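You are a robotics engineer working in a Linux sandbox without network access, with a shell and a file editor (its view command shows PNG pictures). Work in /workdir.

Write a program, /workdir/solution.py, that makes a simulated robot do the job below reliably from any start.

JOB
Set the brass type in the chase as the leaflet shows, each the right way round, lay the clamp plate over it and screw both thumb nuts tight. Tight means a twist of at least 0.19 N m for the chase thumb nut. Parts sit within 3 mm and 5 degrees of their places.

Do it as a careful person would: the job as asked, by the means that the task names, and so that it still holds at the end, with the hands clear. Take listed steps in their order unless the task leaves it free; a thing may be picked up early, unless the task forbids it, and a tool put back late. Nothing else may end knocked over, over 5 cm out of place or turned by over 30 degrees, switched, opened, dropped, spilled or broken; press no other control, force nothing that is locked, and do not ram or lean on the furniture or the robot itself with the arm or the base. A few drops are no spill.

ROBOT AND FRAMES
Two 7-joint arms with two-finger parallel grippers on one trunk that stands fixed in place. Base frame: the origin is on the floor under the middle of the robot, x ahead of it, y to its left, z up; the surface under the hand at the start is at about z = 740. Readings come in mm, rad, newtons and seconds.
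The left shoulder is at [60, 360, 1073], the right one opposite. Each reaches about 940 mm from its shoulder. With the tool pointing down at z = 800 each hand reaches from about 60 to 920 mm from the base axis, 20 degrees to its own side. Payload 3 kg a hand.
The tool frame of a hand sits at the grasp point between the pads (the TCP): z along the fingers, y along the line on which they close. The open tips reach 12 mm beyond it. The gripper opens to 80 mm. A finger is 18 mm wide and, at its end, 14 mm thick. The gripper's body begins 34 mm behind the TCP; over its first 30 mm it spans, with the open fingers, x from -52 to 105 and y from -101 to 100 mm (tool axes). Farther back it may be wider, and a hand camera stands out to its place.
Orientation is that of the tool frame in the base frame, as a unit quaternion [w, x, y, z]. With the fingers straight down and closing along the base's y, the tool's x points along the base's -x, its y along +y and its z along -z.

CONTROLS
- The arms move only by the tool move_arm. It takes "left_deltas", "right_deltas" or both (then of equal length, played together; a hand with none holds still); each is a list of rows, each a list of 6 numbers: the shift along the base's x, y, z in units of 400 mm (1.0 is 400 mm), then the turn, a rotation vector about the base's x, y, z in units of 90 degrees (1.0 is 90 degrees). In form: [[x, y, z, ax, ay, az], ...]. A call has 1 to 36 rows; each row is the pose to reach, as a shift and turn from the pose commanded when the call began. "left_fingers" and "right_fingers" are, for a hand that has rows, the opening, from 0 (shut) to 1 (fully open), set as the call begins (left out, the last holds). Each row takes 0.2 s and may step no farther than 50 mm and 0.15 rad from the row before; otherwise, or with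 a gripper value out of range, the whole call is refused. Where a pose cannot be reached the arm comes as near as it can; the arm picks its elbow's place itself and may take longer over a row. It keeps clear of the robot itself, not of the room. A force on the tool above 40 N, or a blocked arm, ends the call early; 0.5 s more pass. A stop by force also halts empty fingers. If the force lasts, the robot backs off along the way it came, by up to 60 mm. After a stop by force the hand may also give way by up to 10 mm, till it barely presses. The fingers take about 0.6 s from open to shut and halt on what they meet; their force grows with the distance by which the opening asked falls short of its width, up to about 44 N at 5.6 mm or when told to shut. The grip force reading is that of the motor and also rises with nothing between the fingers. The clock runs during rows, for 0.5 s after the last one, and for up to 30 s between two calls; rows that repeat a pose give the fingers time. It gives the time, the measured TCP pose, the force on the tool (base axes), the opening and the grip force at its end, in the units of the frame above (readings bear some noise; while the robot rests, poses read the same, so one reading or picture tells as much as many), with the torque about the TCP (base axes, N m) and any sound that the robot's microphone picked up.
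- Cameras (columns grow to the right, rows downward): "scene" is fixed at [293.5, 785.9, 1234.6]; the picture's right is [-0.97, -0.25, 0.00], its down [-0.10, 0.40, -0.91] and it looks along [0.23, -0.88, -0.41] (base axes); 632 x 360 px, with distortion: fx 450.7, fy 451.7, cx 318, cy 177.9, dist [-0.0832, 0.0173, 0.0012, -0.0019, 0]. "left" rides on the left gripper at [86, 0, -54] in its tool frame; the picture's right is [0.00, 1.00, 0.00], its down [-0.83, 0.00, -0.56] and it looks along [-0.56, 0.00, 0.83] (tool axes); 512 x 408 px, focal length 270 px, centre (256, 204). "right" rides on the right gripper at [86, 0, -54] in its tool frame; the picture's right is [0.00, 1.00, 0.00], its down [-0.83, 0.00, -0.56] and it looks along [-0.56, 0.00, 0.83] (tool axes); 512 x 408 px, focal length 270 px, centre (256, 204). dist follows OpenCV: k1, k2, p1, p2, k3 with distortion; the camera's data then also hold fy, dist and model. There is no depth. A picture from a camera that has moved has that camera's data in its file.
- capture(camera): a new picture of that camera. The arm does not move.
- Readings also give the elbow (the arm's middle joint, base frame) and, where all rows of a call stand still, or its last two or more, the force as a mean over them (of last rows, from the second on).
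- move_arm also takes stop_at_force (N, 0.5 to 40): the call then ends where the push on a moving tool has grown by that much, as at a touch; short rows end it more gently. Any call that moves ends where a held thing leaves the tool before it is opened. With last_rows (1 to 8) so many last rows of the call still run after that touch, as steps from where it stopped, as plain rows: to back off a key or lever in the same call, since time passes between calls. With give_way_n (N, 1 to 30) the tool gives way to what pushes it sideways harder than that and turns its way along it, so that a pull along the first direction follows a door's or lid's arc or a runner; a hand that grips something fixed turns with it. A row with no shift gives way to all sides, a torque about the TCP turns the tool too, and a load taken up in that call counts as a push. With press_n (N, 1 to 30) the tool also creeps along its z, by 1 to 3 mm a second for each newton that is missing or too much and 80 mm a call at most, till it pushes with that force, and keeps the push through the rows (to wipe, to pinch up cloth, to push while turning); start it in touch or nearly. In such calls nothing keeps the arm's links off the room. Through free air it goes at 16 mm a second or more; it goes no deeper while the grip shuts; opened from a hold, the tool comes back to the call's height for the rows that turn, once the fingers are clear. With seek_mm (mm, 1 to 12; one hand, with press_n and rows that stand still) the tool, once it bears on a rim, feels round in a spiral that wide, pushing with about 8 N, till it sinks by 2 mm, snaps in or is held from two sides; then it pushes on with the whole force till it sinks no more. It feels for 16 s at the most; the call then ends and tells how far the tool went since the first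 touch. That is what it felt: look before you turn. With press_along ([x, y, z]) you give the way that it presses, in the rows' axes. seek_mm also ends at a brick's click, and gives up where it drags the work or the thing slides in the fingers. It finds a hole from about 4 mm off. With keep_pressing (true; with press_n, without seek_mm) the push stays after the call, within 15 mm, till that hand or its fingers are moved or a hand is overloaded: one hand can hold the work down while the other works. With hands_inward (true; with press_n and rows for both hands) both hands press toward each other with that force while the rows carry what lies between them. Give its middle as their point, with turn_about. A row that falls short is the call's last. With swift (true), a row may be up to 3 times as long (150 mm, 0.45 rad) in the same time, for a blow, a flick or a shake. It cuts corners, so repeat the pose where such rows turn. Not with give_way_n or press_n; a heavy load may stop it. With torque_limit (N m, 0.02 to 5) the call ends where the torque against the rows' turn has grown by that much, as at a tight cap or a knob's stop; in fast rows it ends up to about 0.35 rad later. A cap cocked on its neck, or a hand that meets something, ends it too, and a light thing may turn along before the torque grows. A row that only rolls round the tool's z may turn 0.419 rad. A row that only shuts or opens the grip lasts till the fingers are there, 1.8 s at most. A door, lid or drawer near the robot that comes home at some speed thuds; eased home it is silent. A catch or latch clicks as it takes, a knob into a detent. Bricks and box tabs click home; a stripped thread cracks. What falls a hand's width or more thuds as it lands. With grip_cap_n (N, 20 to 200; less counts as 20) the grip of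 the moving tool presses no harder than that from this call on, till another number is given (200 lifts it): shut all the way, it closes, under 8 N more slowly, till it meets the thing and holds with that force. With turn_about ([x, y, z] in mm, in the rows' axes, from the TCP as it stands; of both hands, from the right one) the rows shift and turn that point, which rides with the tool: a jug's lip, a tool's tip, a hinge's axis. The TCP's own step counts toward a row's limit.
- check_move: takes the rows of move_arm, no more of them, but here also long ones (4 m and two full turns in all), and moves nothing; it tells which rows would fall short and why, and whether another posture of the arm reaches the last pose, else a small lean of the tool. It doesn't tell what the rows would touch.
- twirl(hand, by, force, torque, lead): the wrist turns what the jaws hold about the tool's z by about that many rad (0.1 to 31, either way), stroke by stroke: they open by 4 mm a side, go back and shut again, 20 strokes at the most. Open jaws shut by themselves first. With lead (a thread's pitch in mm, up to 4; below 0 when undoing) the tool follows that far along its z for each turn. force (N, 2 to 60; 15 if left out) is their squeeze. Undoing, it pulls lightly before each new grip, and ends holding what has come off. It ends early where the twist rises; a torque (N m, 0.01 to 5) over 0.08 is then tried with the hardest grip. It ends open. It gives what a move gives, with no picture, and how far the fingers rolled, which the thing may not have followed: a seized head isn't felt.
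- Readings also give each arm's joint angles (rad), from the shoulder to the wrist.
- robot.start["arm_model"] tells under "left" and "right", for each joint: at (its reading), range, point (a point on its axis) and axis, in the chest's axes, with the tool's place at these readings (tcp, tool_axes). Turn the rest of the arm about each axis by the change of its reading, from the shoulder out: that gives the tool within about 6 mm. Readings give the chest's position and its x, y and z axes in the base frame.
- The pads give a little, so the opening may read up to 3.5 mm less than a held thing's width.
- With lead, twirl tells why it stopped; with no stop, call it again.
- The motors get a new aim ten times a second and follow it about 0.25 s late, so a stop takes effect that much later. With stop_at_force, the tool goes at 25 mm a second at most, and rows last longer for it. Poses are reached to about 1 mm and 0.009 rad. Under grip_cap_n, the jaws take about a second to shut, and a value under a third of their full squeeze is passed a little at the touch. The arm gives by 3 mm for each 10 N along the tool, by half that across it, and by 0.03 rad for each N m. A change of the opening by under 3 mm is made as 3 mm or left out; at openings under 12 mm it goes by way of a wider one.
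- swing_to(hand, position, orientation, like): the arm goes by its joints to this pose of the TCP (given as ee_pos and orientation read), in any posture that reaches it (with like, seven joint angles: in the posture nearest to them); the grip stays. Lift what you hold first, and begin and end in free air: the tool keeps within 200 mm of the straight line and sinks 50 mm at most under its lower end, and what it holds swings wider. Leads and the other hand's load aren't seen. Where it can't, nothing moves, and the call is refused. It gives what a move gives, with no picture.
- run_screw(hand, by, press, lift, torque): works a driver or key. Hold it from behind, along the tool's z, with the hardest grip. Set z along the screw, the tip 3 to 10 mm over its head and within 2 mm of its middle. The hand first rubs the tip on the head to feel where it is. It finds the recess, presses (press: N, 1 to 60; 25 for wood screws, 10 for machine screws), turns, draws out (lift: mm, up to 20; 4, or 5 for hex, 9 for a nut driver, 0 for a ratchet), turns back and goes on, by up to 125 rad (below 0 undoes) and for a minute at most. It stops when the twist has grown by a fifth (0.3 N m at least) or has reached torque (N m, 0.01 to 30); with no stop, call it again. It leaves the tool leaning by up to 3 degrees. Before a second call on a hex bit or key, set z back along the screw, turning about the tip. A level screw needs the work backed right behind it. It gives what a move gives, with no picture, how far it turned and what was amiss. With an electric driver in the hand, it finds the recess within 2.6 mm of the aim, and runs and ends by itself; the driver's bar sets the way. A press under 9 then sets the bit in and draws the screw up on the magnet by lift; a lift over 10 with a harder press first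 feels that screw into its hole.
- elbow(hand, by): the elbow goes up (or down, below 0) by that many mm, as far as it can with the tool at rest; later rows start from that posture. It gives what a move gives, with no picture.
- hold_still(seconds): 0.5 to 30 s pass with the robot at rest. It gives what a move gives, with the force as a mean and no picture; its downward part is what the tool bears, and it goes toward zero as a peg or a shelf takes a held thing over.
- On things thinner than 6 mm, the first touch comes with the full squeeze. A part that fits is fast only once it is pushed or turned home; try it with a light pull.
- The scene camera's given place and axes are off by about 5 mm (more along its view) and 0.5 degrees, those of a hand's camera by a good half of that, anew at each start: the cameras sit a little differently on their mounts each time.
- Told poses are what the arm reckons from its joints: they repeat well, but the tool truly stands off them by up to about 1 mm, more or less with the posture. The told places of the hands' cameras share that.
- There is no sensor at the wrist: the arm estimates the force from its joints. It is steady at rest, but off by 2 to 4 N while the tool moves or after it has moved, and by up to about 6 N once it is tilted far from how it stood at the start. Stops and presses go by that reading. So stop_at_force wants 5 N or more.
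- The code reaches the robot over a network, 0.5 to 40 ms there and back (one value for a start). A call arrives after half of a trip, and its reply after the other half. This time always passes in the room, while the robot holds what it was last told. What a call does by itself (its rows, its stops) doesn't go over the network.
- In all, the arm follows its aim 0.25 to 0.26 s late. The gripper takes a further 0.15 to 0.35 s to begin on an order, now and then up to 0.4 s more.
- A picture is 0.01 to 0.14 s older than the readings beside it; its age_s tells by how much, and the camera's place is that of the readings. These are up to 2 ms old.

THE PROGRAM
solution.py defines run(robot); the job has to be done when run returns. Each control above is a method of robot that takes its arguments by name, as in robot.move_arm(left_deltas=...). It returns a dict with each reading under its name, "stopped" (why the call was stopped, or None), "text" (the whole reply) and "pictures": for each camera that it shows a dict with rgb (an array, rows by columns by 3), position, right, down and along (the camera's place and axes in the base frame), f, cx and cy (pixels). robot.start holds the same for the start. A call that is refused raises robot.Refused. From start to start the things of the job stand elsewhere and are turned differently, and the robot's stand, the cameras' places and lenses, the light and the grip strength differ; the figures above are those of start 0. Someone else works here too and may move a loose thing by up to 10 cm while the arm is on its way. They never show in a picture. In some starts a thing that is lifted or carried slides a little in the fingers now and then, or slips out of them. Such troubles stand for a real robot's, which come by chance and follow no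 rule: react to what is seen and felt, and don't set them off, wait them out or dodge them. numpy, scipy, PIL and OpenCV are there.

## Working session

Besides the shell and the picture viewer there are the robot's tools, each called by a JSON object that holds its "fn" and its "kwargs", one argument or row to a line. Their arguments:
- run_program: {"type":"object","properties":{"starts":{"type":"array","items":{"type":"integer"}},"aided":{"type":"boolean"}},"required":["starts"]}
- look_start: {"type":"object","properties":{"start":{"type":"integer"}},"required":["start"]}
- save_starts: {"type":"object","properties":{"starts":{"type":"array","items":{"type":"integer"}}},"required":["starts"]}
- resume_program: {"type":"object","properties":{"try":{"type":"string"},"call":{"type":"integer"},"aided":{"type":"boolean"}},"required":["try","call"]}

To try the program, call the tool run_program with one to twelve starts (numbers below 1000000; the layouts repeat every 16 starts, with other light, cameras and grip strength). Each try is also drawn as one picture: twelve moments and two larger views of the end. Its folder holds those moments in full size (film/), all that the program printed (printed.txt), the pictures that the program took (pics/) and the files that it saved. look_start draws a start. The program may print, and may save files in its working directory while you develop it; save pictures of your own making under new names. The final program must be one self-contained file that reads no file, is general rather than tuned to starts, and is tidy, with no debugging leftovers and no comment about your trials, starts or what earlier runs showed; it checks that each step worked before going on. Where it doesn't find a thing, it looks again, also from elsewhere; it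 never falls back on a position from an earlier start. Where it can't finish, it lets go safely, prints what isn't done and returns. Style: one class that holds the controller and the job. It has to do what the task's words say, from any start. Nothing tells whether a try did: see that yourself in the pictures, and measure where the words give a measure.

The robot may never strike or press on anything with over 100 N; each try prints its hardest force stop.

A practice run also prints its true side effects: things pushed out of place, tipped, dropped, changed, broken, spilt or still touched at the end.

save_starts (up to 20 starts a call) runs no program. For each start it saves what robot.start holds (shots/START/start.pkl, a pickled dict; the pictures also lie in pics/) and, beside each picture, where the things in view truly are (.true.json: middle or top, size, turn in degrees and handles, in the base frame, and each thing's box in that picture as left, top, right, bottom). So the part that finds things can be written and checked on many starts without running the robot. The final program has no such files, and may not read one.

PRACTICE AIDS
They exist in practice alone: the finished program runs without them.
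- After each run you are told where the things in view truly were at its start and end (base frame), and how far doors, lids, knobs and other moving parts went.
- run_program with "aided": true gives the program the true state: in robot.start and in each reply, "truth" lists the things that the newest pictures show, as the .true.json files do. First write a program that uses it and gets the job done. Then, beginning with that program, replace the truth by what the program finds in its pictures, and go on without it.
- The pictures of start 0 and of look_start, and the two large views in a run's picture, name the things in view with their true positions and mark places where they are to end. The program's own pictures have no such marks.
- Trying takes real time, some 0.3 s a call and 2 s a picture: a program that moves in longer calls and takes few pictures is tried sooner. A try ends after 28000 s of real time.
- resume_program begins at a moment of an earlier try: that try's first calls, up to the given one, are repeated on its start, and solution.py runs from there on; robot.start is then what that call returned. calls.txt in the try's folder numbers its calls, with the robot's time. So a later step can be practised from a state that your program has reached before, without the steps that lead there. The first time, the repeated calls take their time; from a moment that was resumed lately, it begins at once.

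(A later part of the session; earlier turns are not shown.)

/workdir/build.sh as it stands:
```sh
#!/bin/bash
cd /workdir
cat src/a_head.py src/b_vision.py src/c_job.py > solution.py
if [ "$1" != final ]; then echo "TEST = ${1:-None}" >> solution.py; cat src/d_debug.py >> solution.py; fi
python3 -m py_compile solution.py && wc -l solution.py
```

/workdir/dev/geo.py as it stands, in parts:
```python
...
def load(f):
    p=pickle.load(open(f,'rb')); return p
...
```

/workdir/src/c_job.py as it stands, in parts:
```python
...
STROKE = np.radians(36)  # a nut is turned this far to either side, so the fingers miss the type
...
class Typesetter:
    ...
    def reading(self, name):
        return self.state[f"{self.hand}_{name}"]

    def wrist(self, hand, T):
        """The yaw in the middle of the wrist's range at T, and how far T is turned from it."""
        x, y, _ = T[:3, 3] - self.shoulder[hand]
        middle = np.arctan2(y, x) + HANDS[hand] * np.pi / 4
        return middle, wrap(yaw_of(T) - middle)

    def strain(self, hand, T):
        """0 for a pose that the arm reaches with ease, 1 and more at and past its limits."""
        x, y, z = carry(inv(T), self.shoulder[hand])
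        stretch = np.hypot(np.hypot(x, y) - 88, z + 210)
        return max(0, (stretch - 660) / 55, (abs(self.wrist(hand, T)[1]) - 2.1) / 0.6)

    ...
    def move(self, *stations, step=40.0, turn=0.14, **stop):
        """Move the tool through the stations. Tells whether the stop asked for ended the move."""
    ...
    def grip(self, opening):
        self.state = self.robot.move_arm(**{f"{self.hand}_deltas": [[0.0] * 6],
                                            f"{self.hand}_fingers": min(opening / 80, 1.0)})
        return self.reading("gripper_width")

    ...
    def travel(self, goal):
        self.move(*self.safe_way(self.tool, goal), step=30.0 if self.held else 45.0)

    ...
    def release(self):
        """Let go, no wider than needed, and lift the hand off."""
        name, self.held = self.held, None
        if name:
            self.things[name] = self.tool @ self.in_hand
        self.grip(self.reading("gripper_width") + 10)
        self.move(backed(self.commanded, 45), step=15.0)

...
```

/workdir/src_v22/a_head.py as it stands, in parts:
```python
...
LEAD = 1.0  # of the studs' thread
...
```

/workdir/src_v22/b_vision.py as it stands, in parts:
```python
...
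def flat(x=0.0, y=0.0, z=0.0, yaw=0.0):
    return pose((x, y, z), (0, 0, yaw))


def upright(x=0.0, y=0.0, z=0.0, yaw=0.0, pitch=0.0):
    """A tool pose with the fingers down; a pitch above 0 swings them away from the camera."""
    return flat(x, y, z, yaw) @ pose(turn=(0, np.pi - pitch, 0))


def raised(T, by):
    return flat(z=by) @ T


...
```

{"fn": "run_program", "kwargs": {
  "starts": [8,9,10,11,12,13,15],
  "aided": true
}}

```text
start 8: the program ran to its end; ended at 1233 s after 432 calls; force stops 0; side effects: none; picture: runs/026_start8/film.png
truly, at the start (base frame, mm): sprig die middle [510.0, -51.0, 752.0], turned -145.0 degrees; letter t type middle [643.0, 361.0, 752.0], turned -139.0 degrees; letter e type middle [418.0, -202.0, 752.0], turned -116.0 degrees; letter a type middle [665.0, 251.0, 752.0], turned -46.0 degrees; tea character type middle [739.0, 220.0, 752.0], turned -70.0 degrees; clamp plate middle [710.0, 90.0, 761.0], turned -90.0 degrees; chase thumb nut middle [744.0, -236.0, 745.0], turned 44.0 degrees; chase thumb nut middle [595.0, -175.0, 745.0], turned 159.0 degrees; letter n type middle [550.0, -130.0, 752.0], turned -94.0 degrees; letter s type middle [550.0, 230.0, 752.0], turned -76.0 degrees; type chase middle [590.0, 50.0, 754.0], turned -90.0 degrees
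truly, at the end (base frame, mm): sprig die middle [590.0, 9.0, 762.0], turned -90.0 degrees; letter t type middle [590.0, 31.0, 762.0], turned -90.0 degrees; letter e type middle [590.0, 49.0, 762.0], turned -90.0 degrees; letter a type middle [590.0, 69.0, 762.0], turned -90.0 degrees; tea character type middle [590.0, 91.0, 762.0], turned -90.0 degrees; clamp plate middle [590.0, 50.0, 759.0], turned -90.0 degrees; chase thumb nut middle [590.0, 128.0, 768.0], turned 43.0 degrees; chase thumb nut middle [590.0, -28.0, 768.0], turned -172.0 degrees; letter s type middle [550.0, 230.0, 752.0], turned -76.0 degrees; letter n type middle [550.0, -130.0, 752.0], turned -94.0 degrees
nut 2 [([590.0, -28.0, 768.0], -171.0)] [(89.2, -0.01), (88.5, 0.05), (87.9, 0.05), (87.3, 0.02), (86.7, 0.06), (86.1, -0.04), (85.5, 0.0), (85.1, 0.13), (84.6, 0.16), (84.1, 0.03), (83.5, 0.23), (83.0, 0.27)] [([590.0, -28.0, 768.0], -172.0)]
nut 1 [([590.0, 128.0, 768.0], 45.0)] [(89.7, 0.06), (89.2, 0.13), (88.2, -0.01), (87.9, 0.01), (87.6, 0.16), (86.8, -0.03), (86.0, 0.04), (85.9, 0.0), (85.1, 0.05), (84.3, 0.14), (84.0, 0.18), (83.4, 0.17)] [([590.0, 128.0, 768.0], 43.0)]
The type is set, the plate is on, both nuts are tight.

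start 9: the program ran to its end; ended at 1213 s after 470 calls; force stops 0; side effects: none; picture: runs/026_start9/film.png
truly, at the start (base frame, mm): sprig die middle [711.0, -236.0, 752.0], turned 171.0 degrees; letter t type middle [500.0, 226.0, 752.0], turned -124.0 degrees; letter e type middle [484.0, -127.0, 752.0], turned -81.0 degrees; letter a type middle [693.0, 220.0, 752.0], turned 21.0 degrees; tea character type middle [669.0, 318.0, 752.0], turned 166.0 degrees; clamp plate middle [710.0, 90.0, 761.0], turned -90.0 degrees; chase thumb nut middle [724.0, -79.0, 745.0], turned -52.0 degrees; chase thumb nut middle [640.0, -181.0, 745.0], turned -24.0 degrees; letter s type middle [550.0, 230.0, 752.0], turned -76.0 degrees; letter n type middle [550.0, -130.0, 752.0], turned -94.0 degrees; type chase middle [590.0, 50.0, 754.0], turned -90.0 degrees
truly, at the end (base frame, mm): sprig die middle [590.0, 9.0, 762.0], turned -90.0 degrees; letter t type middle [590.0, 31.0, 762.0], turned -90.0 degrees; letter e type middle [590.0, 49.0, 762.0], turned -90.0 degrees; letter a type middle [590.0, 69.0, 762.0], turned -90.0 degrees; tea character type middle [590.0, 91.0, 762.0], turned -90.0 degrees; clamp plate middle [590.0, 50.0, 759.0], turned -91.0 degrees; chase thumb nut middle [590.0, 128.0, 768.0], turned -4.0 degrees; chase thumb nut middle [589.0, -28.0, 768.0], turned 36.0 degrees; letter s type middle [550.0, 230.0, 752.0], turned -76.0 degrees; letter n type middle [550.0, -130.0, 752.0], turned -94.0 degrees
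At type sprig: the sprig is not where it was
At the left nut: the nut slipped out of the fingers
nut 1 [([589.0, -28.0, 768.0], 35.0)] [(88.9, 0.13), (88.2, 0.04), (87.7, -0.04), (87.2, -0.05), (86.3, 0.08), (85.7, 0.01), (85.1, -0.08), (84.4, -0.06), (83.8, -0.11), (83.5, -0.09), (82.9, -0.06), (82.5, -0.03)] [([589.0, -28.0, 768.0], 36.0)]
nut 3 [([590.0, 128.0, 768.0], -4.0)] [(89.0, 0.26)] [([590.0, 128.0, 768.0], -4.0)]
The type is set, the plate is on, both nuts are tight.

start 10: the program ran to its end; ended at 1026 s after 425 calls; force stops 0; side effects: none; picture: runs/026_start10/film.png
truly, at the start (base frame, mm): sprig die middle [468.0, 31.0, 752.0], turned 140.0 degrees; letter t type middle [479.0, 211.0, 752.0], turned -57.0 degrees; letter e type middle [613.0, -147.0, 752.0], turned 171.0 degrees; letter a type middle [698.0, 246.0, 752.0], turned 121.0 degrees; tea character type middle [623.0, 248.0, 752.0], turned 52.0 degrees; clamp plate middle [710.0, 90.0, 761.0], turned -90.0 degrees; chase thumb nut middle [684.0, -216.0, 745.0], turned -26.0 degrees; chase thumb nut middle [753.0, -170.0, 745.0], turned 78.0 degrees; letter s type middle [550.0, 230.0, 752.0], turned -76.0 degrees; letter n type middle [550.0, -130.0, 752.0], turned -94.0 degrees; type chase middle [590.0, 50.0, 754.0], turned -90.0 degrees; leaflet middle [912.0, 158.0, 873.0], turned -97.0 degrees
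truly, at the end (base frame, mm): sprig die middle [590.0, 9.0, 762.0], turned -90.0 degrees; letter t type middle [590.0, 31.0, 762.0], turned -90.0 degrees; letter e type middle [590.0, 50.0, 762.0], turned -90.0 degrees; letter a type middle [590.0, 69.0, 762.0], turned -90.0 degrees; tea character type middle [591.0, 92.0, 762.0], turned -90.0 degrees; clamp plate middle [590.0, 50.0, 759.0], turned -90.0 degrees; chase thumb nut middle [589.0, -28.0, 768.0], turned 30.0 degrees; letter n type middle [550.0, -130.0, 752.0], turned -94.0 degrees
nut 1 [([589.0, -28.0, 768.0], 30.0)] [(89.4, 0.09), (88.7, 0.03), (88.1, 0.1), (87.6, 0.12), (86.9, 0.13), (86.4, 0.14), (85.7, 0.1), (85.1, 0.13), (84.5, -0.02), (83.8, 0.07), (83.1, -0.16), (82.5, -0.15)] [([589.0, -28.0, 768.0], 30.0)]
nut 2 [([590.0, 128.0, 768.0], 125.0)] [(88.9, 0.03), (88.2, -0.06), (87.7, -0.03), (87.1, 0.07), (86.5, -0.14), (85.9, -0.16), (85.2, -0.09), (84.5, -0.18), (84.2, -0.18), (83.7, 0.1), (83.0, 0.17), (82.5, 0.19)] [([590.0, 128.0, 768.0], 126.0)]
The type is set, the plate is on, both nuts are tight.

start 11: the program ran to its end; ended at 996 s after 391 calls; force stops 0; side effects: none; picture: runs/026_start11/film.png
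truly, at the start (base frame, mm): sprig die middle [666.0, -83.0, 752.0], turned -14.0 degrees; letter t type middle [493.0, 296.0, 752.0], turned -26.0 degrees; letter e type middle [497.0, -210.0, 752.0], turned 112.0 degrees; letter a type middle [643.0, 260.0, 752.0], turned -71.0 degrees; tea character type middle [575.0, 302.0, 752.0], turned -2.0 degrees; clamp plate middle [710.0, 90.0, 761.0], turned -90.0 degrees; chase thumb nut middle [767.0, -64.0, 745.0], turned 140.0 degrees; chase thumb nut middle [611.0, -144.0, 745.0], turned 60.0 degrees; letter n type middle [550.0, -130.0, 752.0], turned -94.0 degrees; letter s type middle [550.0, 230.0, 752.0], turned -76.0 degrees; type chase middle [590.0, 50.0, 754.0], turned -90.0 degrees; leaflet middle [931.0, 18.0, 873.0], turned -98.0 degrees
truly, at the end (base frame, mm): sprig die middle [591.0, 9.0, 762.0], turned -90.0 degrees; letter t type middle [591.0, 32.0, 762.0], turned -90.0 degrees; letter e type middle [591.0, 50.0, 762.0], turned -90.0 degrees; letter a type middle [591.0, 69.0, 762.0], turned -90.0 degrees; tea character type middle [591.0, 92.0, 762.0], turned -90.0 degrees; clamp plate middle [592.0, 50.0, 759.0], turned -90.0 degrees; chase thumb nut middle [591.0, 128.0, 768.0], turned -102.0 degrees; chase thumb nut middle [591.0, -28.0, 768.0], turned 130.0 degrees; letter s type middle [550.0, 230.0, 752.0], turned -76.0 degrees; letter n type middle [550.0, -130.0, 752.0], turned -94.0 degrees
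nut 1 [([591.0, -28.0, 768.0], 130.0)] [(89.4, 0.05), (88.9, 0.08), (88.2, 0.03), (87.6, -0.01), (87.1, 0.04), (86.6, 0.07), (86.1, 0.11), (85.5, 0.27)] [([591.0, -28.0, 768.0], 130.0)]
nut 2 [([591.0, 128.0, 768.0], -102.0)] [(90.2, 0.29)] [([591.0, 128.0, 768.0], -102.0)]
The type is set, the plate is on, both nuts are tight.

start 12: the program ran to its end; ended at 1012 s after 395 calls; force stops 0; side effects: none; picture: runs/026_start12/film.png
truly, at the start (base frame, mm): sprig die middle [738.0, -153.0, 752.0], turned 92.0 degrees; letter t type middle [521.0, 124.0, 752.0], turned -45.0 degrees; letter e type middle [544.0, -311.0, 752.0], turned -65.0 degrees; letter a type middle [556.0, 175.0, 752.0], turned -4.0 degrees; tea character type middle [739.0, 227.0, 752.0], turned 72.0 degrees; clamp plate middle [760.0, 40.0, 761.0], turned -90.0 degrees; chase thumb nut middle [748.0, -255.0, 745.0], turned -109.0 degrees; chase thumb nut middle [818.0, -286.0, 745.0], turned -77.0 degrees; letter s type middle [600.0, 180.0, 752.0], turned -76.0 degrees; type chase middle [640.0, 0.0, 754.0], turned -90.0 degrees; letter n type middle [600.0, -180.0, 752.0], turned -94.0 degrees
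truly, at the end (base frame, mm): sprig die middle [641.0, -41.0, 762.0], turned -90.0 degrees; letter t type middle [641.0, -19.0, 762.0], turned -90.0 degrees; letter e type middle [641.0, -1.0, 762.0], turned -90.0 degrees; letter a type middle [640.0, 18.0, 762.0], turned -90.0 degrees; tea character type middle [640.0, 41.0, 762.0], turned -90.0 degrees; clamp plate middle [641.0, 0.0, 759.0], turned -90.0 degrees; chase thumb nut middle [640.0, -78.0, 768.0], turned -47.0 degrees; letter n type middle [600.0, -180.0, 752.0], turned -94.0 degrees
nut 2 [([640.0, -78.0, 768.0], -45.0)] [(89.8, -0.03), (89.4, 0.1), (88.4, -0.03), (88.1, 0.06), (87.2, 0.04), (86.9, 0.2), (86.3, 0.07), (85.5, 0.23), (85.2, 0.06), (84.4, 0.17), (83.7, 0.12), (83.4, 0.21)] [([640.0, -78.0, 768.0], -47.0)]
nut 1 [([640.0, 78.0, 768.0], -12.0)] [(90.2, 0.26)] [([640.0, 78.0, 768.0], -12.0)]
The type is set, the plate is on, both nuts are tight.

start 13: the program ran to its end; ended at 986 s after 401 calls; force stops 0; side effects: none; picture: runs/026_start13/film.png
truly, at the start (base frame, mm): sprig die middle [475.0, 31.0, 752.0], turned -23.0 degrees; letter t type middle [408.0, 217.0, 752.0], turned 51.0 degrees; letter e type middle [503.0, -228.0, 752.0], turned -6.0 degrees; letter a type middle [707.0, 164.0, 752.0], turned 93.0 degrees; tea character type middle [685.0, 307.0, 752.0], turned 72.0 degrees; clamp plate middle [710.0, 40.0, 761.0], turned -90.0 degrees; chase thumb nut middle [735.0, -152.0, 745.0], turned -167.0 degrees; chase thumb nut middle [687.0, -229.0, 745.0], turned -66.0 degrees; letter s type middle [550.0, 180.0, 752.0], turned -76.0 degrees; letter n type middle [550.0, -180.0, 752.0], turned -94.0 degrees; type chase middle [590.0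, 0.0, 754.0], turned -90.0 degrees; leaflet middle [911.0, -105.0, 873.0], turned -76.0 degrees
truly, at the end (base frame, mm): sprig die middle [590.0, -42.0, 762.0], turned -90.0 degrees; letter t type middle [589.0, -19.0, 762.0], turned -90.0 degrees; letter e type middle [590.0, -1.0, 762.0], turned -90.0 degrees; letter a type middle [589.0, 18.0, 762.0], turned -90.0 degrees; tea character type middle [589.0, 41.0, 762.0], turned -90.0 degrees; clamp plate middle [589.0, -1.0, 759.0], turned -90.0 degrees; chase thumb nut middle [589.0, 78.0, 768.0], turned -116.0 degrees; chase thumb nut middle [589.0, -78.0, 768.0], turned -21.0 degrees; letter n type middle [550.0, -180.0, 752.0], turned -94.0 degrees; letter s type middle [550.0, 180.0, 752.0], turned -76.0 degrees
nut 1 [([589.0, -78.0, 768.0], -21.0)] [(89.1, -0.2), (88.4, -0.1), (87.7, -0.13), (87.1, -0.09), (86.6, -0.1), (86.0, 0.08), (85.5, 0.15), (85.1, 0.07), (84.6, 0.25), (84.0, 0.16), (83.5, 0.21), (82.6, 0.07)] [([589.0, -78.0, 768.0], -21.0)]
nut 2 [([589.0, 78.0, 768.0], -116.0)] [(89.4, 0.05), (88.9, -0.07), (88.1, -0.06), (87.5, 0.06), (87.0, 0.06), (86.0, -0.22), (85.5, -0.18), (84.9, -0.14), (84.2, -0.11), (83.5, -0.3)] [([589.0, 78.0, 768.0], -116.0)]
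The type is set, the plate is on, both nuts are tight.

start 15: the program ran to its end; ended at 1017 s after 421 calls; force stops 0; side effects: none; picture: runs/026_start15/film.png
truly, at the start (base frame, mm): sprig die middle [498.0, -188.0, 752.0], turned -49.0 degrees; letter t type middle [558.0, 256.0, 752.0], turned 117.0 degrees; letter e type middle [447.0, -201.0, 752.0], turned -90.0 degrees; letter a type middle [635.0, 176.0, 752.0], turned 112.0 degrees; tea character type middle [642.0, 267.0, 752.0], turned 2.0 degrees; clamp plate middle [710.0, 40.0, 761.0], turned -90.0 degrees; chase thumb nut middle [674.0, -159.0, 745.0], turned -36.0 degrees; chase thumb nut middle [645.0, -218.0, 745.0], turned 134.0 degrees; letter n type middle [550.0, -180.0, 752.0], turned -94.0 degrees; letter s type middle [550.0, 180.0, 752.0], turned -76.0 degrees; type chase middle [590.0, 0.0, 754.0], turned -90.0 degrees
truly, at the end (base frame, mm): sprig die middle [590.0, -41.0, 762.0], turned -90.0 degrees; letter t type middle [590.0, -19.0, 762.0], turned -90.0 degrees; letter e type middle [590.0, -1.0, 762.0], turned -90.0 degrees; letter a type middle [590.0, 18.0, 762.0], turned -90.0 degrees; tea character type middle [590.0, 41.0, 762.0], turned -90.0 degrees; clamp plate middle [590.0, 1.0, 759.0], turned -90.0 degrees; chase thumb nut middle [590.0, 78.0, 768.0], turned 12.0 degrees; chase thumb nut middle [589.0, -78.0, 768.0], turned -171.0 degrees; letter n type middle [550.0, -180.0, 752.0], turned -94.0 degrees; letter s type middle [550.0, 180.0, 752.0], turned -76.0 degrees
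nut 1 [([589.0, -78.0, 768.0], -171.0)] [(89.4, -0.24), (88.7, -0.31)] [([589.0, -78.0, 768.0], -171.0)]
nut 2 [([590.0, 78.0, 768.0], 12.0)] [(89.5, -0.26)] [([590.0, 78.0, 768.0], 12.0)]
The type is set, the plate is on, both nuts are tight.
```

```bash
cd /workdir && ls runs | tr '\n' ' '; for d in runs/018_start0 runs/019_start5; do echo; echo == $d; head -c 3500 $d/printed.txt; done; ls dev | tr '\n' ' '
```

```text
002_start1 003_start0 004_start1 005_start0 005_start1 005_start2 005_start3 005_start4 005_start5 005_start6 005_start7 006_start10 006_start11 006_start12 006_start13 006_start14 006_start15 006_start8 006_start9 007_start13 007_start15 008_start1 009_start1 010_start1 011_start1 012_start1 013_start1 014_start1 015_start1 016_start0 016_start1 016_start2 016_start3 016_start4 016_start5 017_start0 017_start5 018_start0 019_start5 020_start1 020_start2 020_start6 021_start14 021_start2 021_start3 021_start5 021_start6 021_start7 022_start0 022_start1 022_start14 022_start2 022_start3 022_start4 023_start4 024_start4 025_start4 026_start10 026_start11 026_start12 026_start13 026_start15 026_start8 026_start9 
== runs/018_start0
start 546.3 [640.4, 28.1, 785.3] 55.1 F [1.2, 0.6, -3.0] M [0.02, 0.23, -0.13] w 24.1 g 44.0 
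rest -0.12+-0.01

left_ee_pos: [399.8, 430.6, 999.6]
left_orientation: [0.001, -0.001, 1.0, 0.0]
left_contact_force: [1.5, 0.1, 1.0]
left_mean force: [1.49, 0.03, 0.99]
left_wrist_torque: [0.11, 0.27, 0.0]
left_gripper_width: 31.6
left_grip_force: 0.1
left_joint angles: [-0.059, -0.541, -0.154, 2.794, -0.103, 0.883, -0.124]
left_elbow: [-33.0, 367.0, 1386.0]
right_ee_pos: [640.4, 28.1, 785.3]
right_orientation: [0.001, -0.463, 0.886, 0.003]
right_contact_force: [1.0, 0.4, -3.0]
right_mean force: [0.98, 0.42, -3.05]
right_wrist_torque: [0.05, 0.2, -0.1]
right_gripper_width: 24.1
right_grip_force: 43.8
right_joint angles: [0.433, 0.855, 0.183, 1.559, -0.195, 0.744, -0.265]
right_elbow: [318.8, -224.0, 1219.2]

0 (None, 7.1, 1.257, 2) [640.6  28.4 785.6] [([641.0, 28.0, 773.0], 119.0), ([641.0, -50.0, 754.0], -90.0)]
1 (None, 7.2, 1.257, 2) [640.   28.1 785.1] 
2 (None, 7.1, 1.257, 2) [640.3  28.2 784.4] 
3 (None, 7.1, 1.257, 2) [640.1  28.2 784.7] 
4 (None, 7.2, 1.257, 2) [640.2  28.  784.4] 
5 (None, 7.1, 1.257, 2) [640.5  28.2 784. ] 
6 (None, 7.1, 1.257, 2) [640.1  27.7 783.9] [([641.0, 28.0, 772.0], 47.0), ([641.0, -50.0, 754.0], -90.0)]
7 (None, 7.1, 1.257, 2) [640.7  28.8 784. ] 
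8 (None, 7.2, 1.257, 2) [640.1  28.  783.6] 
9 (None, 7.2, 1.257, 2) [640.3  28.3 783.3] 
10 (None, 7.4, 1.257, 2) [639.8  27.6 782.8] 
11 (None, 7.5, 1.257, 2) [640.4  28.2 783.4] 
12 (None, 7.1, 1.257, 2) [640.5  28.6 782.5] [([641.0, 28.0, 771.0], -24.0), ([641.0, -50.0, 754.0], -90.0)]
13 (None, 7.1, 1.257, 2) [640.1  27.8 782.5] 
14 (None, 7.1, 1.257, 2) [640.5  28.5 781.9] 
15 (None, 7.1, 1.257, 2) [639.8  27.6 783.1] 
16 (None, 7.2, 1.257, 2) [640.9  28.8 781.7] 
17 (None, 7.1, 1.257, 2) [640.3  28.3 781.8] 
18 (None, 7.1, 1.257, 2) [640.8  28.8 781.5] [([641.0, 28.0, 770.0], -96.0), ([641.0, -50.0, 754.0], -90.0)]
19 (None, 7.1, 1.257, 2) [640.3  28.2 781.6] 
20 (None, 7.2, 1.257, 2) [640.1  27.9 780.2] 
21 (None, 7.1, 1.257, 2) [640.5  28.2 781.7] 
22 (None, 7.4, 1.257, 2) [640.4  28.5 780.7] 
23 (None, 7.1, 1.257, 2) [640.1  28.1 780.5] 
24 (None, 7.4, 1.257, 2) [639.9  27.6 780.3] [([640.0, 28.0, 768.0], -169.0), ([641.0, -50.0, 754.0], -90.0)]
25 (None, 7.4, 1.257, 2) [640.5  28.3 780.2] 
26 (None, 7.2, 1.257, 2) [640.1  28.1 780. ] 
27 (None, 7.1, 1.257, 2) [639.9  27.8 780.2] 
28 ('the twist at the wrist rose to the torque asked for', 15.3, 1.065, 3) [640.4  28.  779.4] [([640.0, 28.0, 768.0], -100.0), ([641.0, -50.0, 754.0], -90.0)]
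0.12 ('the twist at the wrist rose to the torque asked for', 12.6, 0.035, 2) [([640.0, 28.0, 768.0], -100.0), ([641.0, -50.0, 754.0], -90.0)] ['fingers rolled: 0.035\nstrokes: 2\nstopped: the twist at the wrist rose to the torque asked for']
0.16 ('the twist at the wrist rose to the torque asked for', 12.6, 0.017, 2) [([640.0, 28.0, 768.0], -101.0), ([641.0, -50.0, 754.0], -90.0)] ['fingers rolled: 0.017\nstrokes: 2\nstopped: the twist at the wrist rose to the torque asked for']
0.2 ('the twist at the wrist rose to the torque asked for', 12.5, 0.035, 2) [([640.0, 28.0, 768.0], -100.0), ([641.0, -50.0, 754.0], -90.0)] ['fingers rolled: 0.035\nstrokes: 2\nstopped: the twist at the wrist rose to the torque asked for']
0.2 ('the twist at the wrist rose to the torque asked for', 12.5, 0.035, 2) [([640.0, 28.0, 768.0], -100.0), ([641.0, -50.0, 754.0], -90.0)] ['fingers rolled: 0.035\nstrokes: 2\nstopped: the twist at the wrist 
== runs/019_start5
left 160 22 1.35 left hand would fall short: row 2 (row 2: the arm is stretched; short by 50.0 mm and 0.0 rad; no clear posture reaches the last pose from here)
left 160 25 1.22 left hand would fall short: row 2 (row 2: the arm is stretched; short by 18.0 mm and 0.0 rad; no clear posture reaches the last pose from here)
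left 160 28 1.11 every row is in reach
left 160 31 1.01 every row is in reach
left 160 34 0.93 every row is in reach
left 170 22 1.38 left hand would fall short: row 1, 2 (row 1: the arm is stretched; short by 3.0 mm and 0.0 rad; no clear posture reaches the last pose from here)
left 170 25 1.25 left hand would fall short: row 2 (row 2: the arm is stretched; short by 21.0 mm and 0.0 rad; no clear posture reaches the last pose from here)
left 170 28 1.14 every row is in reach
left 170 31 1.04 every row is in reach
left 170 34 0.96 every row is in reach
left 180 22 1.44 left hand would fall short: row 1, 2 (row 1: the arm is stretched; short by 7.0 mm and 0.0 rad; no clear posture reaches the last pose from here)
left 180 25 1.32 left hand would fall short: row 2 (row 2: the arm is stretched; short by 41.0 mm and 0.0 rad; no clear posture reaches the last pose from here)
left 180 28 1.21 left hand would fall short: row 2 (row 2: the arm is stretched; short by 11.0 mm and 0.0 rad; no clear posture reaches the last pose from here)
left 180 31 1.12 every row is in reach
left 180 34 1.03 every row is in reach
right -140 34 1.27 right hand would fall short: row 2 (row 2: the arm is stretched; short by 30.0 mm and 0.0 rad; no clear posture reaches the last pose from here)
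right -140 37 1.2 right hand would fall short: row 2 (row 2: the arm is stretched; short by 19.0 mm and 0.0 rad; no clear posture reaches the last pose from here)
right -140 40 1.14 right hand would fall short: row 2 (row 2: the arm is stretched; short by 5.0 mm and 0.0 rad; no clear posture reaches the last pose from here)
right -140 43 1.09 every row is in reach
right -150 34 1.23 right hand would fall short: row 2 (row 2: the arm is stretched; short by 21.0 mm and 0.0 rad; no clear posture reaches the last pose from here)
right -150 37 1.16 right hand would fall short: row 2 (row 2: the arm is stretched; short by 9.0 mm and 0.0 rad; no clear posture reaches the last pose from here)
right -150 40 1.1 every row is in reach
right -150 43 1.06 every row is in reach
base.py c1.py c2.py chasefit.pkl d1.py e31.py e32.py e33.py e34.py e35.py e36.py ed.py f1.py f2.py f3.py f4.py f5.py f6.py fitchase.py fitchase2.py geo.py glyph_txt.py glyphdata.pkl glyphs.py head.py j1.py job.py l1.py lib.py meas.py mk.py mkpoly.py mont.py n1.py n2.py n3.py n4.py n5.py o.png p1.py t1.py t2.py t3.py t30.py t31.py t32.py t33.py t34.py t35.py t4.py t_a.py t_b.py t_c.py t_col.py t_miss.py t_slide.py vis.py vis2.py 
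```

```bash
cd /workdir && grep -n "twirl" runs/026_start9/log.txt | tail -8 | cut -c1-400; grep -A2 "twirl" runs/026_start9/log.txt | tail -12 | cut -c1-300; grep " turn " runs/026_start9/log.txt | tail -14 | cut -c1-200
```

```text
461:   c422 twirl None (fingers rolled: 1.257
463:   c424 twirl None (fingers rolled: 1.257
465:   c426 twirl None (fingers rolled: 1.257
467:   c428 twirl None (fingers rolled: 1.257
469:   c430 twirl None (fingers rolled: 1.257
471:   c432 twirl None (fingers rolled: 1.257
473:   c434 twirl None (fingers rolled: 1.257
475:   c436 twirl the twist at the wrist rose to the torque asked for (fingers rolled: 0.401
strokes: 2) ()
   c428 twirl None (fingers rolled: 1.257
strokes: 2) ()
   c430 twirl None (fingers rolled: 1.257
strokes: 2) ()
   c432 twirl None (fingers rolled: 1.257
strokes: 2) ()
   c434 twirl None (fingers rolled: 1.257
strokes: 2) ()
   c436 twirl the twist at the wrist rose to the torque asked for (fingers rolled: 0.401
strokes: 2
stopped: the twist at the wrist rose to the torque asked for) ()
   c445 turn (589.00 -28.00 777.20) (0.10 1.00 1.20) 0.13 25.10 22.80
   c446 turn (589.00 -28.00 777.20) (0.60 1.40 0.20) 0.04 25.10 22.70
   c447 turn (588.90 -28.00 777.20) (2.10 2.20 -0.40) -0.04 25.10 22.80
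   c448 turn (588.90 -28.00 777.20) (2.60 2.00 -0.10) -0.05 25.10 23.30
   c449 turn (589.00 -28.00 777.10) (0.20 -0.60 1.80) 0.08 24.80 23.20
   c450 turn (588.90 -28.00 777.10) (2.40 0.70 0.20) 0.01 24.80 23.10
   c451 turn (589.00 -28.10 777.10) (1.70 1.40 0.60) -0.08 24.80 23.00
   c452 turn (588.90 -28.10 777.10) (0.40 0.70 0.80) -0.06 24.80 23.30
   c453 turn (588.90 -28.20 777.10) (1.60 1.30 0.60) -0.11 24.80 22.90
   c454 turn (589.00 -28.10 777.10) (2.00 1.70 0.70) -0.09 24.80 23.50
   c455 turn (588.90 -28.20 777.10) (0.30 0.50 0.90) -0.06 24.80 23.10
   c456 turn (589.00 -28.20 777.10) (1.40 0.80 0.80) -0.03 24.80 22.80
   c465 turn (590.10 128.60 777.30) (1.70 0.70 0.20) 0.26 25.10 22.70
```

```bash
cd /workdir && tail -n +52 runs/018_start0/printed.txt | cut -c1-330 | head -70
```

```text
0.12 ('the twist at the wrist rose to the torque asked for', 12.6, 0.035, 2) [([640.0, 28.0, 768.0], -100.0), ([641.0, -50.0, 754.0], -90.0)] ['fingers rolled: 0.035\nstrokes: 2\nstopped: the twist at the wrist rose to the torque asked for']
0.16 ('the twist at the wrist rose to the torque asked for', 12.6, 0.017, 2) [([640.0, 28.0, 768.0], -101.0), ([641.0, -50.0, 754.0], -90.0)] ['fingers rolled: 0.017\nstrokes: 2\nstopped: the twist at the wrist rose to the torque asked for']
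0.2 ('the twist at the wrist rose to the torque asked for', 12.5, 0.035, 2) [([640.0, 28.0, 768.0], -100.0), ([641.0, -50.0, 754.0], -90.0)] ['fingers rolled: 0.035\nstrokes: 2\nstopped: the twist at the wrist rose to the torque asked for']
0.2 ('the twist at the wrist rose to the torque asked for', 12.5, 0.035, 2) [([640.0, 28.0, 768.0], -100.0), ([641.0, -50.0, 754.0], -90.0)] ['fingers rolled: 0.035\nstrokes: 2\nstopped: the twist at the wrist rose to the torque asked for']
0.25 ('the twist at the wrist rose to the torque asked for', 12.8, 0.035, 2) [([640.0, 28.0, 768.0], -105.0), ([641.0, -50.0, 754.0], -90.0)] ['fingers rolled: 0.035\nstrokes: 2\nstopped: the twist at the wrist rose to the torque asked for']
0.25 ('the twist at the wrist rose to the torque asked for', 12.7, 0.017, 2) [([640.0, 28.0, 768.0], -104.0), ([641.0, -50.0, 754.0], -90.0)] ['fingers rolled: 0.017\nstrokes: 2\nstopped: the twist at the wrist rose to the torque asked for']
0.3 ('the twist at the wrist rose to the torque asked for', 12.8, 0.017, 2) [([640.0, 28.0, 768.0], -107.0), ([641.0, -50.0, 754.0], -90.0)] ['fingers rolled: 0.017\nstrokes: 2\nstopped: the twist at the wrist rose to the torque asked for']
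0.3 ('the twist at the wrist rose to the torque asked for', 12.9, 0.035, 2) [([640.0, 28.0, 768.0], -108.0), ([641.0, -50.0, 754.0], -90.0)] ['fingers rolled: 0.035\nstrokes: 2\nstopped: the twist at the wrist rose to the torque asked for']
0.35 ('the twist at the wrist rose to the torque asked for', 13.0, 0.017, 2) [([640.0, 28.0, 768.0], -112.0), ([641.0, -50.0, 754.0], -90.0)] ['fingers rolled: 0.017\nstrokes: 2\nstopped: the twist at the wrist rose to the torque asked for']
0.4 ('the twist at the wrist rose to the torque asked for', 13.5, 0.035, 2) [([640.0, 28.0, 768.0], -115.0), ([641.0, -50.0, 754.0], -90.0)] ['fingers rolled: 0.035\nstrokes: 2\nstopped: the twist at the wrist rose to the torque asked for']
0.5 (None, 8.4, 1.257, 2) [([640.0, 28.0, 768.0], -119.0), ([641.0, -50.0, 754.0], -90.0)] ['fingers rolled: 1.257\nstrokes: 2']
0.7 (None, 8.4, 1.257, 2) [([640.0, 28.0, 768.0], -120.0), ([641.0, -50.0, 754.0], -90.0)] ['fingers rolled: 1.257\nstrokes: 2']
```

```bash
cd /workdir && python3 - <<'EOF'
import pickle,glob
for run in sorted(glob.glob('runs/026_start*')+glob.glob('runs/022_start*')):
    out=[]
    for f in sorted(glob.glob(run+'/v*.pkl')):
        p=pickle.load(open(f,'rb'))
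        if p['held']:
            o=(p['hand'][0],p['held'],round(p['reply'][p['hand']+'_grip_force']))
            if not out or out[-1][:2]!=o[:2]: out.append(o)
    print(run[5:],' '.join(f'{a}:{b}:{c}' for a,b,c in out))
EOF
```

```text
022_start0 r:sprig:44 l:T:44 r:E:43 l:A:44 l:tea:44 r:plate:44 r:nut 1:44 r:nut 2:44
022_start1 r:sprig:42 l:T:41 r:E:40 l:E:42 l:A:40 l:tea:41 l:plate:41 r:nut 1:41 l:nut 2:41
022_start14 l:sprig:33 l:T:33 r:E:33 l:A:33 l:tea:33 l:plate:32 r:nut 2:33 r:nut 1:34
022_start2 l:sprig:26 l:T:26 r:E:26 l:A:26 l:tea:26 l:plate:26 r:nut 2:25 r:nut 1:26
022_start3 r:sprig:45 l:T:45 r:E:45 l:A:46 l:tea:45 l:plate:45 r:nut 1:45 l:nut 2:45
022_start4 l:sprig:25 l:T:26 r:E:26 l:A:26 l:tea:26 l:plate:26 r:nut 1:27 l:nut 2:26
026_start10 r:sprig:41 l:T:41 r:E:41 l:A:41 l:tea:41 l:plate:41 r:nut 1:41 r:nut 2:40
026_start11 r:sprig:24 l:T:24 r:E:24 l:A:24 l:tea:23 l:plate:24 r:nut 1:24 r:nut 2:24
026_start12 r:sprig:24 l:T:24 r:E:24 l:A:24 l:tea:24 l:plate:23 r:nut 2:24 r:nut 1:24
026_start13 l:sprig:33 l:T:33 r:E:33 l:A:33 l:tea:33 l:plate:33 r:nut 1:33 r:nut 2:33
026_start15 r:sprig:34 l:T:34 r:E:34 l:A:34 l:tea:34 l:plate:34 r:nut 1:34 r:nut 2:34
026_start8 r:sprig:23 l:T:23 r:E:23 l:A:23 l:tea:23 l:plate:23 r:nut 2:23 r:nut 1:23
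026_start9 r:sprig:22 l:T:23 r:E:23 l:A:23 l:tea:23 l:plate:23 r:nut 1:23 r:nut 2:23 r:nut 3:23
```

```bash
cd /workdir && cat > dev/c3.py <<'EOF'
def nuts(at): return [t['yaw'] for t in job.robot.capture(camera=job.hand)['truth'] if 'nut' in t['name'] and norm(np.array(t['centre'][:2])-at[:2,3])<10]
for name in [n for n in job.placed if 'nut' in n]:
    nut=job.placed[name]
    grasp = min((upright(z=14.5, yaw=yaw) for yaw in (0, np.pi)), key=lambda T: abs(job.wrist(job.hand, job.chase @ nut @ T)[1]))
    at=lambda a: job.chase @ nut @ flat(yaw=a) @ grasp
    if job.strain(job.hand,at(0))>0.9: continue
    job.grip(39); job.travel(raised(at(-0.4),20)); job.move(at(-0.4)); out=[nuts(at(0))]
    job.grip(0); job.move(at(0.4)); job.grip(39); out.append(nuts(at(0)))
    for tq in (0.09,0.09,0.12,0.16,0.2,0.24,0.295,0.295,0.35,0.6):
        job.move(at(STROKE))
        job.state=job.robot.twirl(hand=job.hand,by=2*STROKE,lead=LEAD,force=60,torque=tq); job.lag=np.eye(4)
        out.append((tq,'S' if job.state['stopped'] else '-',nuts(at(0))))
    job.release()
    print(name,out)
EOF
./build.sh "$(python3 -c "print(repr({'after':open('dev/c3.py').read()}))")"
```

```text
1621 solution.py
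```

{"fn": "run_program", "kwargs": {
  "starts": [8,9,12,10],
  "aided": true
}}

```text
start 8: the program ran to its end; ended at 1451 s after 483 calls; force stops 0; side effects: none; picture: runs/027_start8/film.png
truly, at the start (base frame, mm): sprig die middle [510.0, -51.0, 752.0], turned -145.0 degrees; letter t type middle [643.0, 361.0, 752.0], turned -139.0 degrees; letter e type middle [418.0, -202.0, 752.0], turned -116.0 degrees; letter a type middle [665.0, 251.0, 752.0], turned -46.0 degrees; tea character type middle [739.0, 220.0, 752.0], turned -70.0 degrees; clamp plate middle [710.0, 90.0, 761.0], turned -90.0 degrees; chase thumb nut middle [744.0, -236.0, 745.0], turned 44.0 degrees; chase thumb nut middle [595.0, -175.0, 745.0], turned 159.0 degrees; letter n type middle [550.0, -130.0, 752.0], turned -94.0 degrees; letter s type middle [550.0, 230.0, 752.0], turned -76.0 degrees; type chase middle [590.0, 50.0, 754.0], turned -90.0 degrees
truly, at the end (base frame, mm): sprig die middle [590.0, 9.0, 762.0], turned -90.0 degrees; letter t type middle [590.0, 32.0, 762.0], turned -90.0 degrees; letter e type middle [590.0, 50.0, 762.0], turned -90.0 degrees; letter a type middle [590.0, 69.0, 762.0], turned -90.0 degrees; tea character type middle [589.0, 92.0, 762.0], turned -90.0 degrees; clamp plate middle [589.0, 50.0, 759.0], turned -90.0 degrees; chase thumb nut middle [589.0, 128.0, 768.0], turned 99.0 degrees; chase thumb nut middle [589.0, -28.0, 768.0], turned -170.0 degrees; letter s type middle [550.0, 230.0, 752.0], turned -76.0 degrees; letter n type middle [550.0, -130.0, 752.0], turned -94.0 degrees
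At type A: the A is not where it was
nut 2 [[-169.0], [-144.0], (0.09, 'S', [-153.0]), (0.09, 'S', [-166.0]), (0.12, 'S', [-162.0]), (0.16, 'S', [-160.0]), (0.2, 'S', [-166.0]), (0.24, 'S', [-168.0]), (0.295, '-', [-169.0]), (0.295, '-', [-169.0]), (0.35, '-', [-170.0]), (0.6, '-', [-170.0])]
nut 1 [[98.0], [126.0], (0.09, 'S', [114.0]), (0.09, 'S', [102.0]), (0.12, 'S', [102.0]), (0.16, 'S', [101.0]), (0.2, 'S', [101.0]), (0.24, 'S', [101.0]), (0.295, '-', [100.0]), (0.295, '-', [100.0]), (0.35, '-', [100.0]), (0.6, '-', [99.0])]
The type is set, the plate is on, both nuts are tight.

start 9: the program ran to its end; ended at 1484 s after 470 calls; force stops 0; side effects: none; picture: runs/027_start9/film.png
truly, at the start (base frame, mm): sprig die middle [711.0, -236.0, 752.0], turned 171.0 degrees; letter t type middle [500.0, 226.0, 752.0], turned -124.0 degrees; letter e type middle [484.0, -127.0, 752.0], turned -81.0 degrees; letter a type middle [693.0, 220.0, 752.0], turned 21.0 degrees; tea character type middle [669.0, 318.0, 752.0], turned 166.0 degrees; clamp plate middle [710.0, 90.0, 761.0], turned -90.0 degrees; chase thumb nut middle [724.0, -79.0, 745.0], turned -52.0 degrees; chase thumb nut middle [640.0, -181.0, 745.0], turned -24.0 degrees; letter s type middle [550.0, 230.0, 752.0], turned -76.0 degrees; letter n type middle [550.0, -130.0, 752.0], turned -94.0 degrees; type chase middle [590.0, 50.0, 754.0], turned -90.0 degrees
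truly, at the end (base frame, mm): sprig die middle [590.0, 10.0, 762.0], turned -91.0 degrees; letter t type middle [590.0, 33.0, 762.0], turned -91.0 degrees; letter e type middle [590.0, 51.0, 762.0], turned -91.0 degrees; letter a type middle [590.0, 70.0, 762.0], turned -91.0 degrees; tea character type middle [590.0, 92.0, 762.0], turned -91.0 degrees; clamp plate middle [589.0, 50.0, 759.0], turned -90.0 degrees; chase thumb nut middle [590.0, 128.0, 768.0], turned -17.0 degrees; chase thumb nut middle [589.0, -28.0, 768.0], turned 41.0 degrees; letter s type middle [550.0, 230.0, 752.0], turned -76.0 degrees; letter n type middle [550.0, -130.0, 752.0], turned -94.0 degrees
nut 1 [[42.0], [66.0], (0.09, 'S', [58.0]), (0.09, 'S', [45.0]), (0.12, 'S', [44.0]), (0.16, 'S', [43.0]), (0.2, 'S', [43.0]), (0.24, '-', [42.0]), (0.295, '-', [41.0]), (0.295, '-', [41.0]), (0.35, '-', [41.0]), (0.6, '-', [41.0])]
nut 2 [[-16.0], [-16.0], (0.09, 'S', [-16.0]), (0.09, 'S', [-15.0]), (0.12, 'S', [-15.0]), (0.16, 'S', [-15.0]), (0.2, 'S', [-15.0]), (0.24, 'S', [-15.0]), (0.295, '-', [-16.0]), (0.295, '-', [-16.0]), (0.35, '-', [-17.0]), (0.6, '-', [-17.0])]
The type is set, the plate is on, both nuts are tight.

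start 12: the program ran to its end; ended at 1380 s after 446 calls; force stops 0; side effects: none; picture: runs/027_start12/film.png
truly, at the start (base frame, mm): sprig die middle [738.0, -153.0, 752.0], turned 92.0 degrees; letter t type middle [521.0, 124.0, 752.0], turned -45.0 degrees; letter e type middle [544.0, -311.0, 752.0], turned -65.0 degrees; letter a type middle [556.0, 175.0, 752.0], turned -4.0 degrees; tea character type middle [739.0, 227.0, 752.0], turned 72.0 degrees; clamp plate middle [760.0, 40.0, 761.0], turned -90.0 degrees; chase thumb nut middle [748.0, -255.0, 745.0], turned -109.0 degrees; chase thumb nut middle [818.0, -286.0, 745.0], turned -77.0 degrees; letter s type middle [600.0, 180.0, 752.0], turned -76.0 degrees; type chase middle [640.0, 0.0, 754.0], turned -90.0 degrees; letter n type middle [600.0, -180.0, 752.0], turned -94.0 degrees
truly, at the end (base frame, mm): sprig die middle [640.0, -41.0, 762.0], turned -90.0 degrees; letter t type middle [639.0, -19.0, 762.0], turned -90.0 degrees; letter e type middle [640.0, 0.0, 762.0], turned -90.0 degrees; letter a type middle [640.0, 19.0, 762.0], turned -90.0 degrees; tea character type middle [640.0, 41.0, 762.0], turned -90.0 degrees; clamp plate middle [640.0, -1.0, 759.0], turned -90.0 degrees; chase thumb nut middle [640.0, -78.0, 768.0], turned -46.0 degrees; letter n type middle [600.0, -180.0, 752.0], turned -94.0 degrees
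nut 2 [[-45.0], [-23.0], (0.09, 'S', [-27.0]), (0.09, 'S', [-40.0]), (0.12, 'S', [-40.0]), (0.16, 'S', [-40.0]), (0.2, 'S', [-42.0]), (0.24, 'S', [-43.0]), (0.295, 'S', [-44.0]), (0.295, '-', [-45.0]), (0.35, '-', [-46.0]), (0.6, '-', [-46.0])]
nut 1 [[-12.0], [35.0], (0.09, 'S', [2.0]), (0.09, 'S', [-7.0]), (0.12, 'S', [-10.0]), (0.16, 'S', [-10.0]), (0.2, 'S', [-11.0]), (0.24, 'S', [-11.0]), (0.295, '-', [-12.0]), (0.295, 'S', [-13.0]), (0.35, '-', [-14.0]), (0.6, '-', [-14.0])]
The type is set, the plate is on, both nuts are tight.

start 10: the program ran to its end; ended at 1274 s after 469 calls; force stops 0; side effects: none; picture: runs/027_start10/film.png
truly, at the start (base frame, mm): sprig die middle [468.0, 31.0, 752.0], turned 140.0 degrees; letter t type middle [479.0, 211.0, 752.0], turned -57.0 degrees; letter e type middle [613.0, -147.0, 752.0], turned 171.0 degrees; letter a type middle [698.0, 246.0, 752.0], turned 121.0 degrees; tea character type middle [623.0, 248.0, 752.0], turned 52.0 degrees; clamp plate middle [710.0, 90.0, 761.0], turned -90.0 degrees; chase thumb nut middle [684.0, -216.0, 745.0], turned -26.0 degrees; chase thumb nut middle [753.0, -170.0, 745.0], turned 78.0 degrees; letter s type middle [550.0, 230.0, 752.0], turned -76.0 degrees; letter n type middle [550.0, -130.0, 752.0], turned -94.0 degrees; type chase middle [590.0, 50.0, 754.0], turned -90.0 degrees; leaflet middle [912.0, 158.0, 873.0], turned -97.0 degrees
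truly, at the end (base frame, mm): sprig die middle [590.0, 9.0, 762.0], turned -90.0 degrees; letter t type middle [590.0, 32.0, 762.0], turned -90.0 degrees; letter e type middle [590.0, 50.0, 762.0], turned -90.0 degrees; letter a type middle [590.0, 69.0, 762.0], turned -90.0 degrees; tea character type middle [590.0, 92.0, 762.0], turned -90.0 degrees; clamp plate middle [590.0, 50.0, 759.0], turned -90.0 degrees; chase thumb nut middle [590.0, -27.0, 768.0], turned 25.0 degrees; letter n type middle [550.0, -130.0, 752.0], turned -94.0 degrees
At type sprig: the sprig is not where it was
nut 1 [[32.0], [68.0], (0.09, 'S', [48.0]), (0.09, 'S', [46.0]), (0.12, 'S', [46.0]), (0.16, 'S', [43.0]), (0.2, 'S', [39.0]), (0.24, 'S', [35.0]), (0.295, 'S', [32.0]), (0.295, 'S', [27.0]), (0.35, '-', [25.0]), (0.6, '-', [24.0])]
nut 2 [[126.0], [156.0], (0.09, 'S', [147.0]), (0.09, 'S', [133.0]), (0.12, 'S', [135.0]), (0.16, 'S', [139.0]), (0.2, 'S', [140.0]), (0.24, 'S', [136.0]), (0.295, 'S', [131.0]), (0.295, 'S', [129.0]), (0.35, 'S', [126.0]), (0.6, '-', [126.0])]
The type is set, the plate is on, both nuts are tight.
```

```bash
cd /workdir && cat > dev/c4.py <<'EOF'
def nuts(at):
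    tr=job.robot.capture(camera=job.hand)['truth']
    return [t['yaw'] for t in tr if 'nut' in t['name'] and norm(np.array(t['centre'][:2])-at[:2,3])<10][0]-[t['yaw'] for t in tr if t['name']=='type chase'][0]
for name in [n for n in job.placed if 'nut' in n]:
    nut=job.placed[name]
    grasp = min((upright(z=14.5, yaw=yaw) for yaw in (0, np.pi)), key=lambda T: abs(job.wrist(job.hand, job.chase @ nut @ T)[1]))
    at=lambda a,x=0,y=0,z=0: job.chase @ nut @ flat(yaw=a) @ grasp @ flat(x,y,z)
    if job.strain(job.hand,at(0))>0.9: continue
    job.grip(39); job.travel(raised(at(STROKE),20)); job.move(at(STROKE)); out=[nuts(at(0))]
    for k in range(3):
        job.move(at(STROKE))
        job.state=job.robot.twirl(hand=job.hand,by=2*STROKE,lead=LEAD,force=60,torque=0.6); job.lag=np.eye(4)
        out.append(('tw',nuts(at(0))))
    for tag,n,off in [('slow',30,(0,0,0)),('mid',10,(0,0,0)),('fast',3,(0,0,0)),('fast',3,(0,0,0)),('deep',10,(0,0,1.5)),('high',10,(0,0,-3)),('x+3',10,(3,0,0)),('x-3',10,(-3,0,0)),('x+6',10,(6,0,0)),('x-6',10,(-6,0,0))]:
        job.move(at(STROKE,*off)); w=job.grip(0)
        rows=job.rows([at(a,*off) for a in np.linspace(STROKE,-STROKE*0.995,n+1)[1:]])
        try: job.state=job.robot.move_arm(**{job.hand+'_deltas':rows+rows[-1:]*2}); job.lag=np.eye(4)
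        except job.robot.Refused as e: print(e)
        g=job.reading('grip_force'); job.grip(39)
        out.append((tag,w,nuts(at(0))))
    job.release()
    print(name,g,out)
EOF
./build.sh "$(python3 -c "print(repr({'after':open('dev/c4.py').read()}))")"
```

```text
1621 solution.py
```

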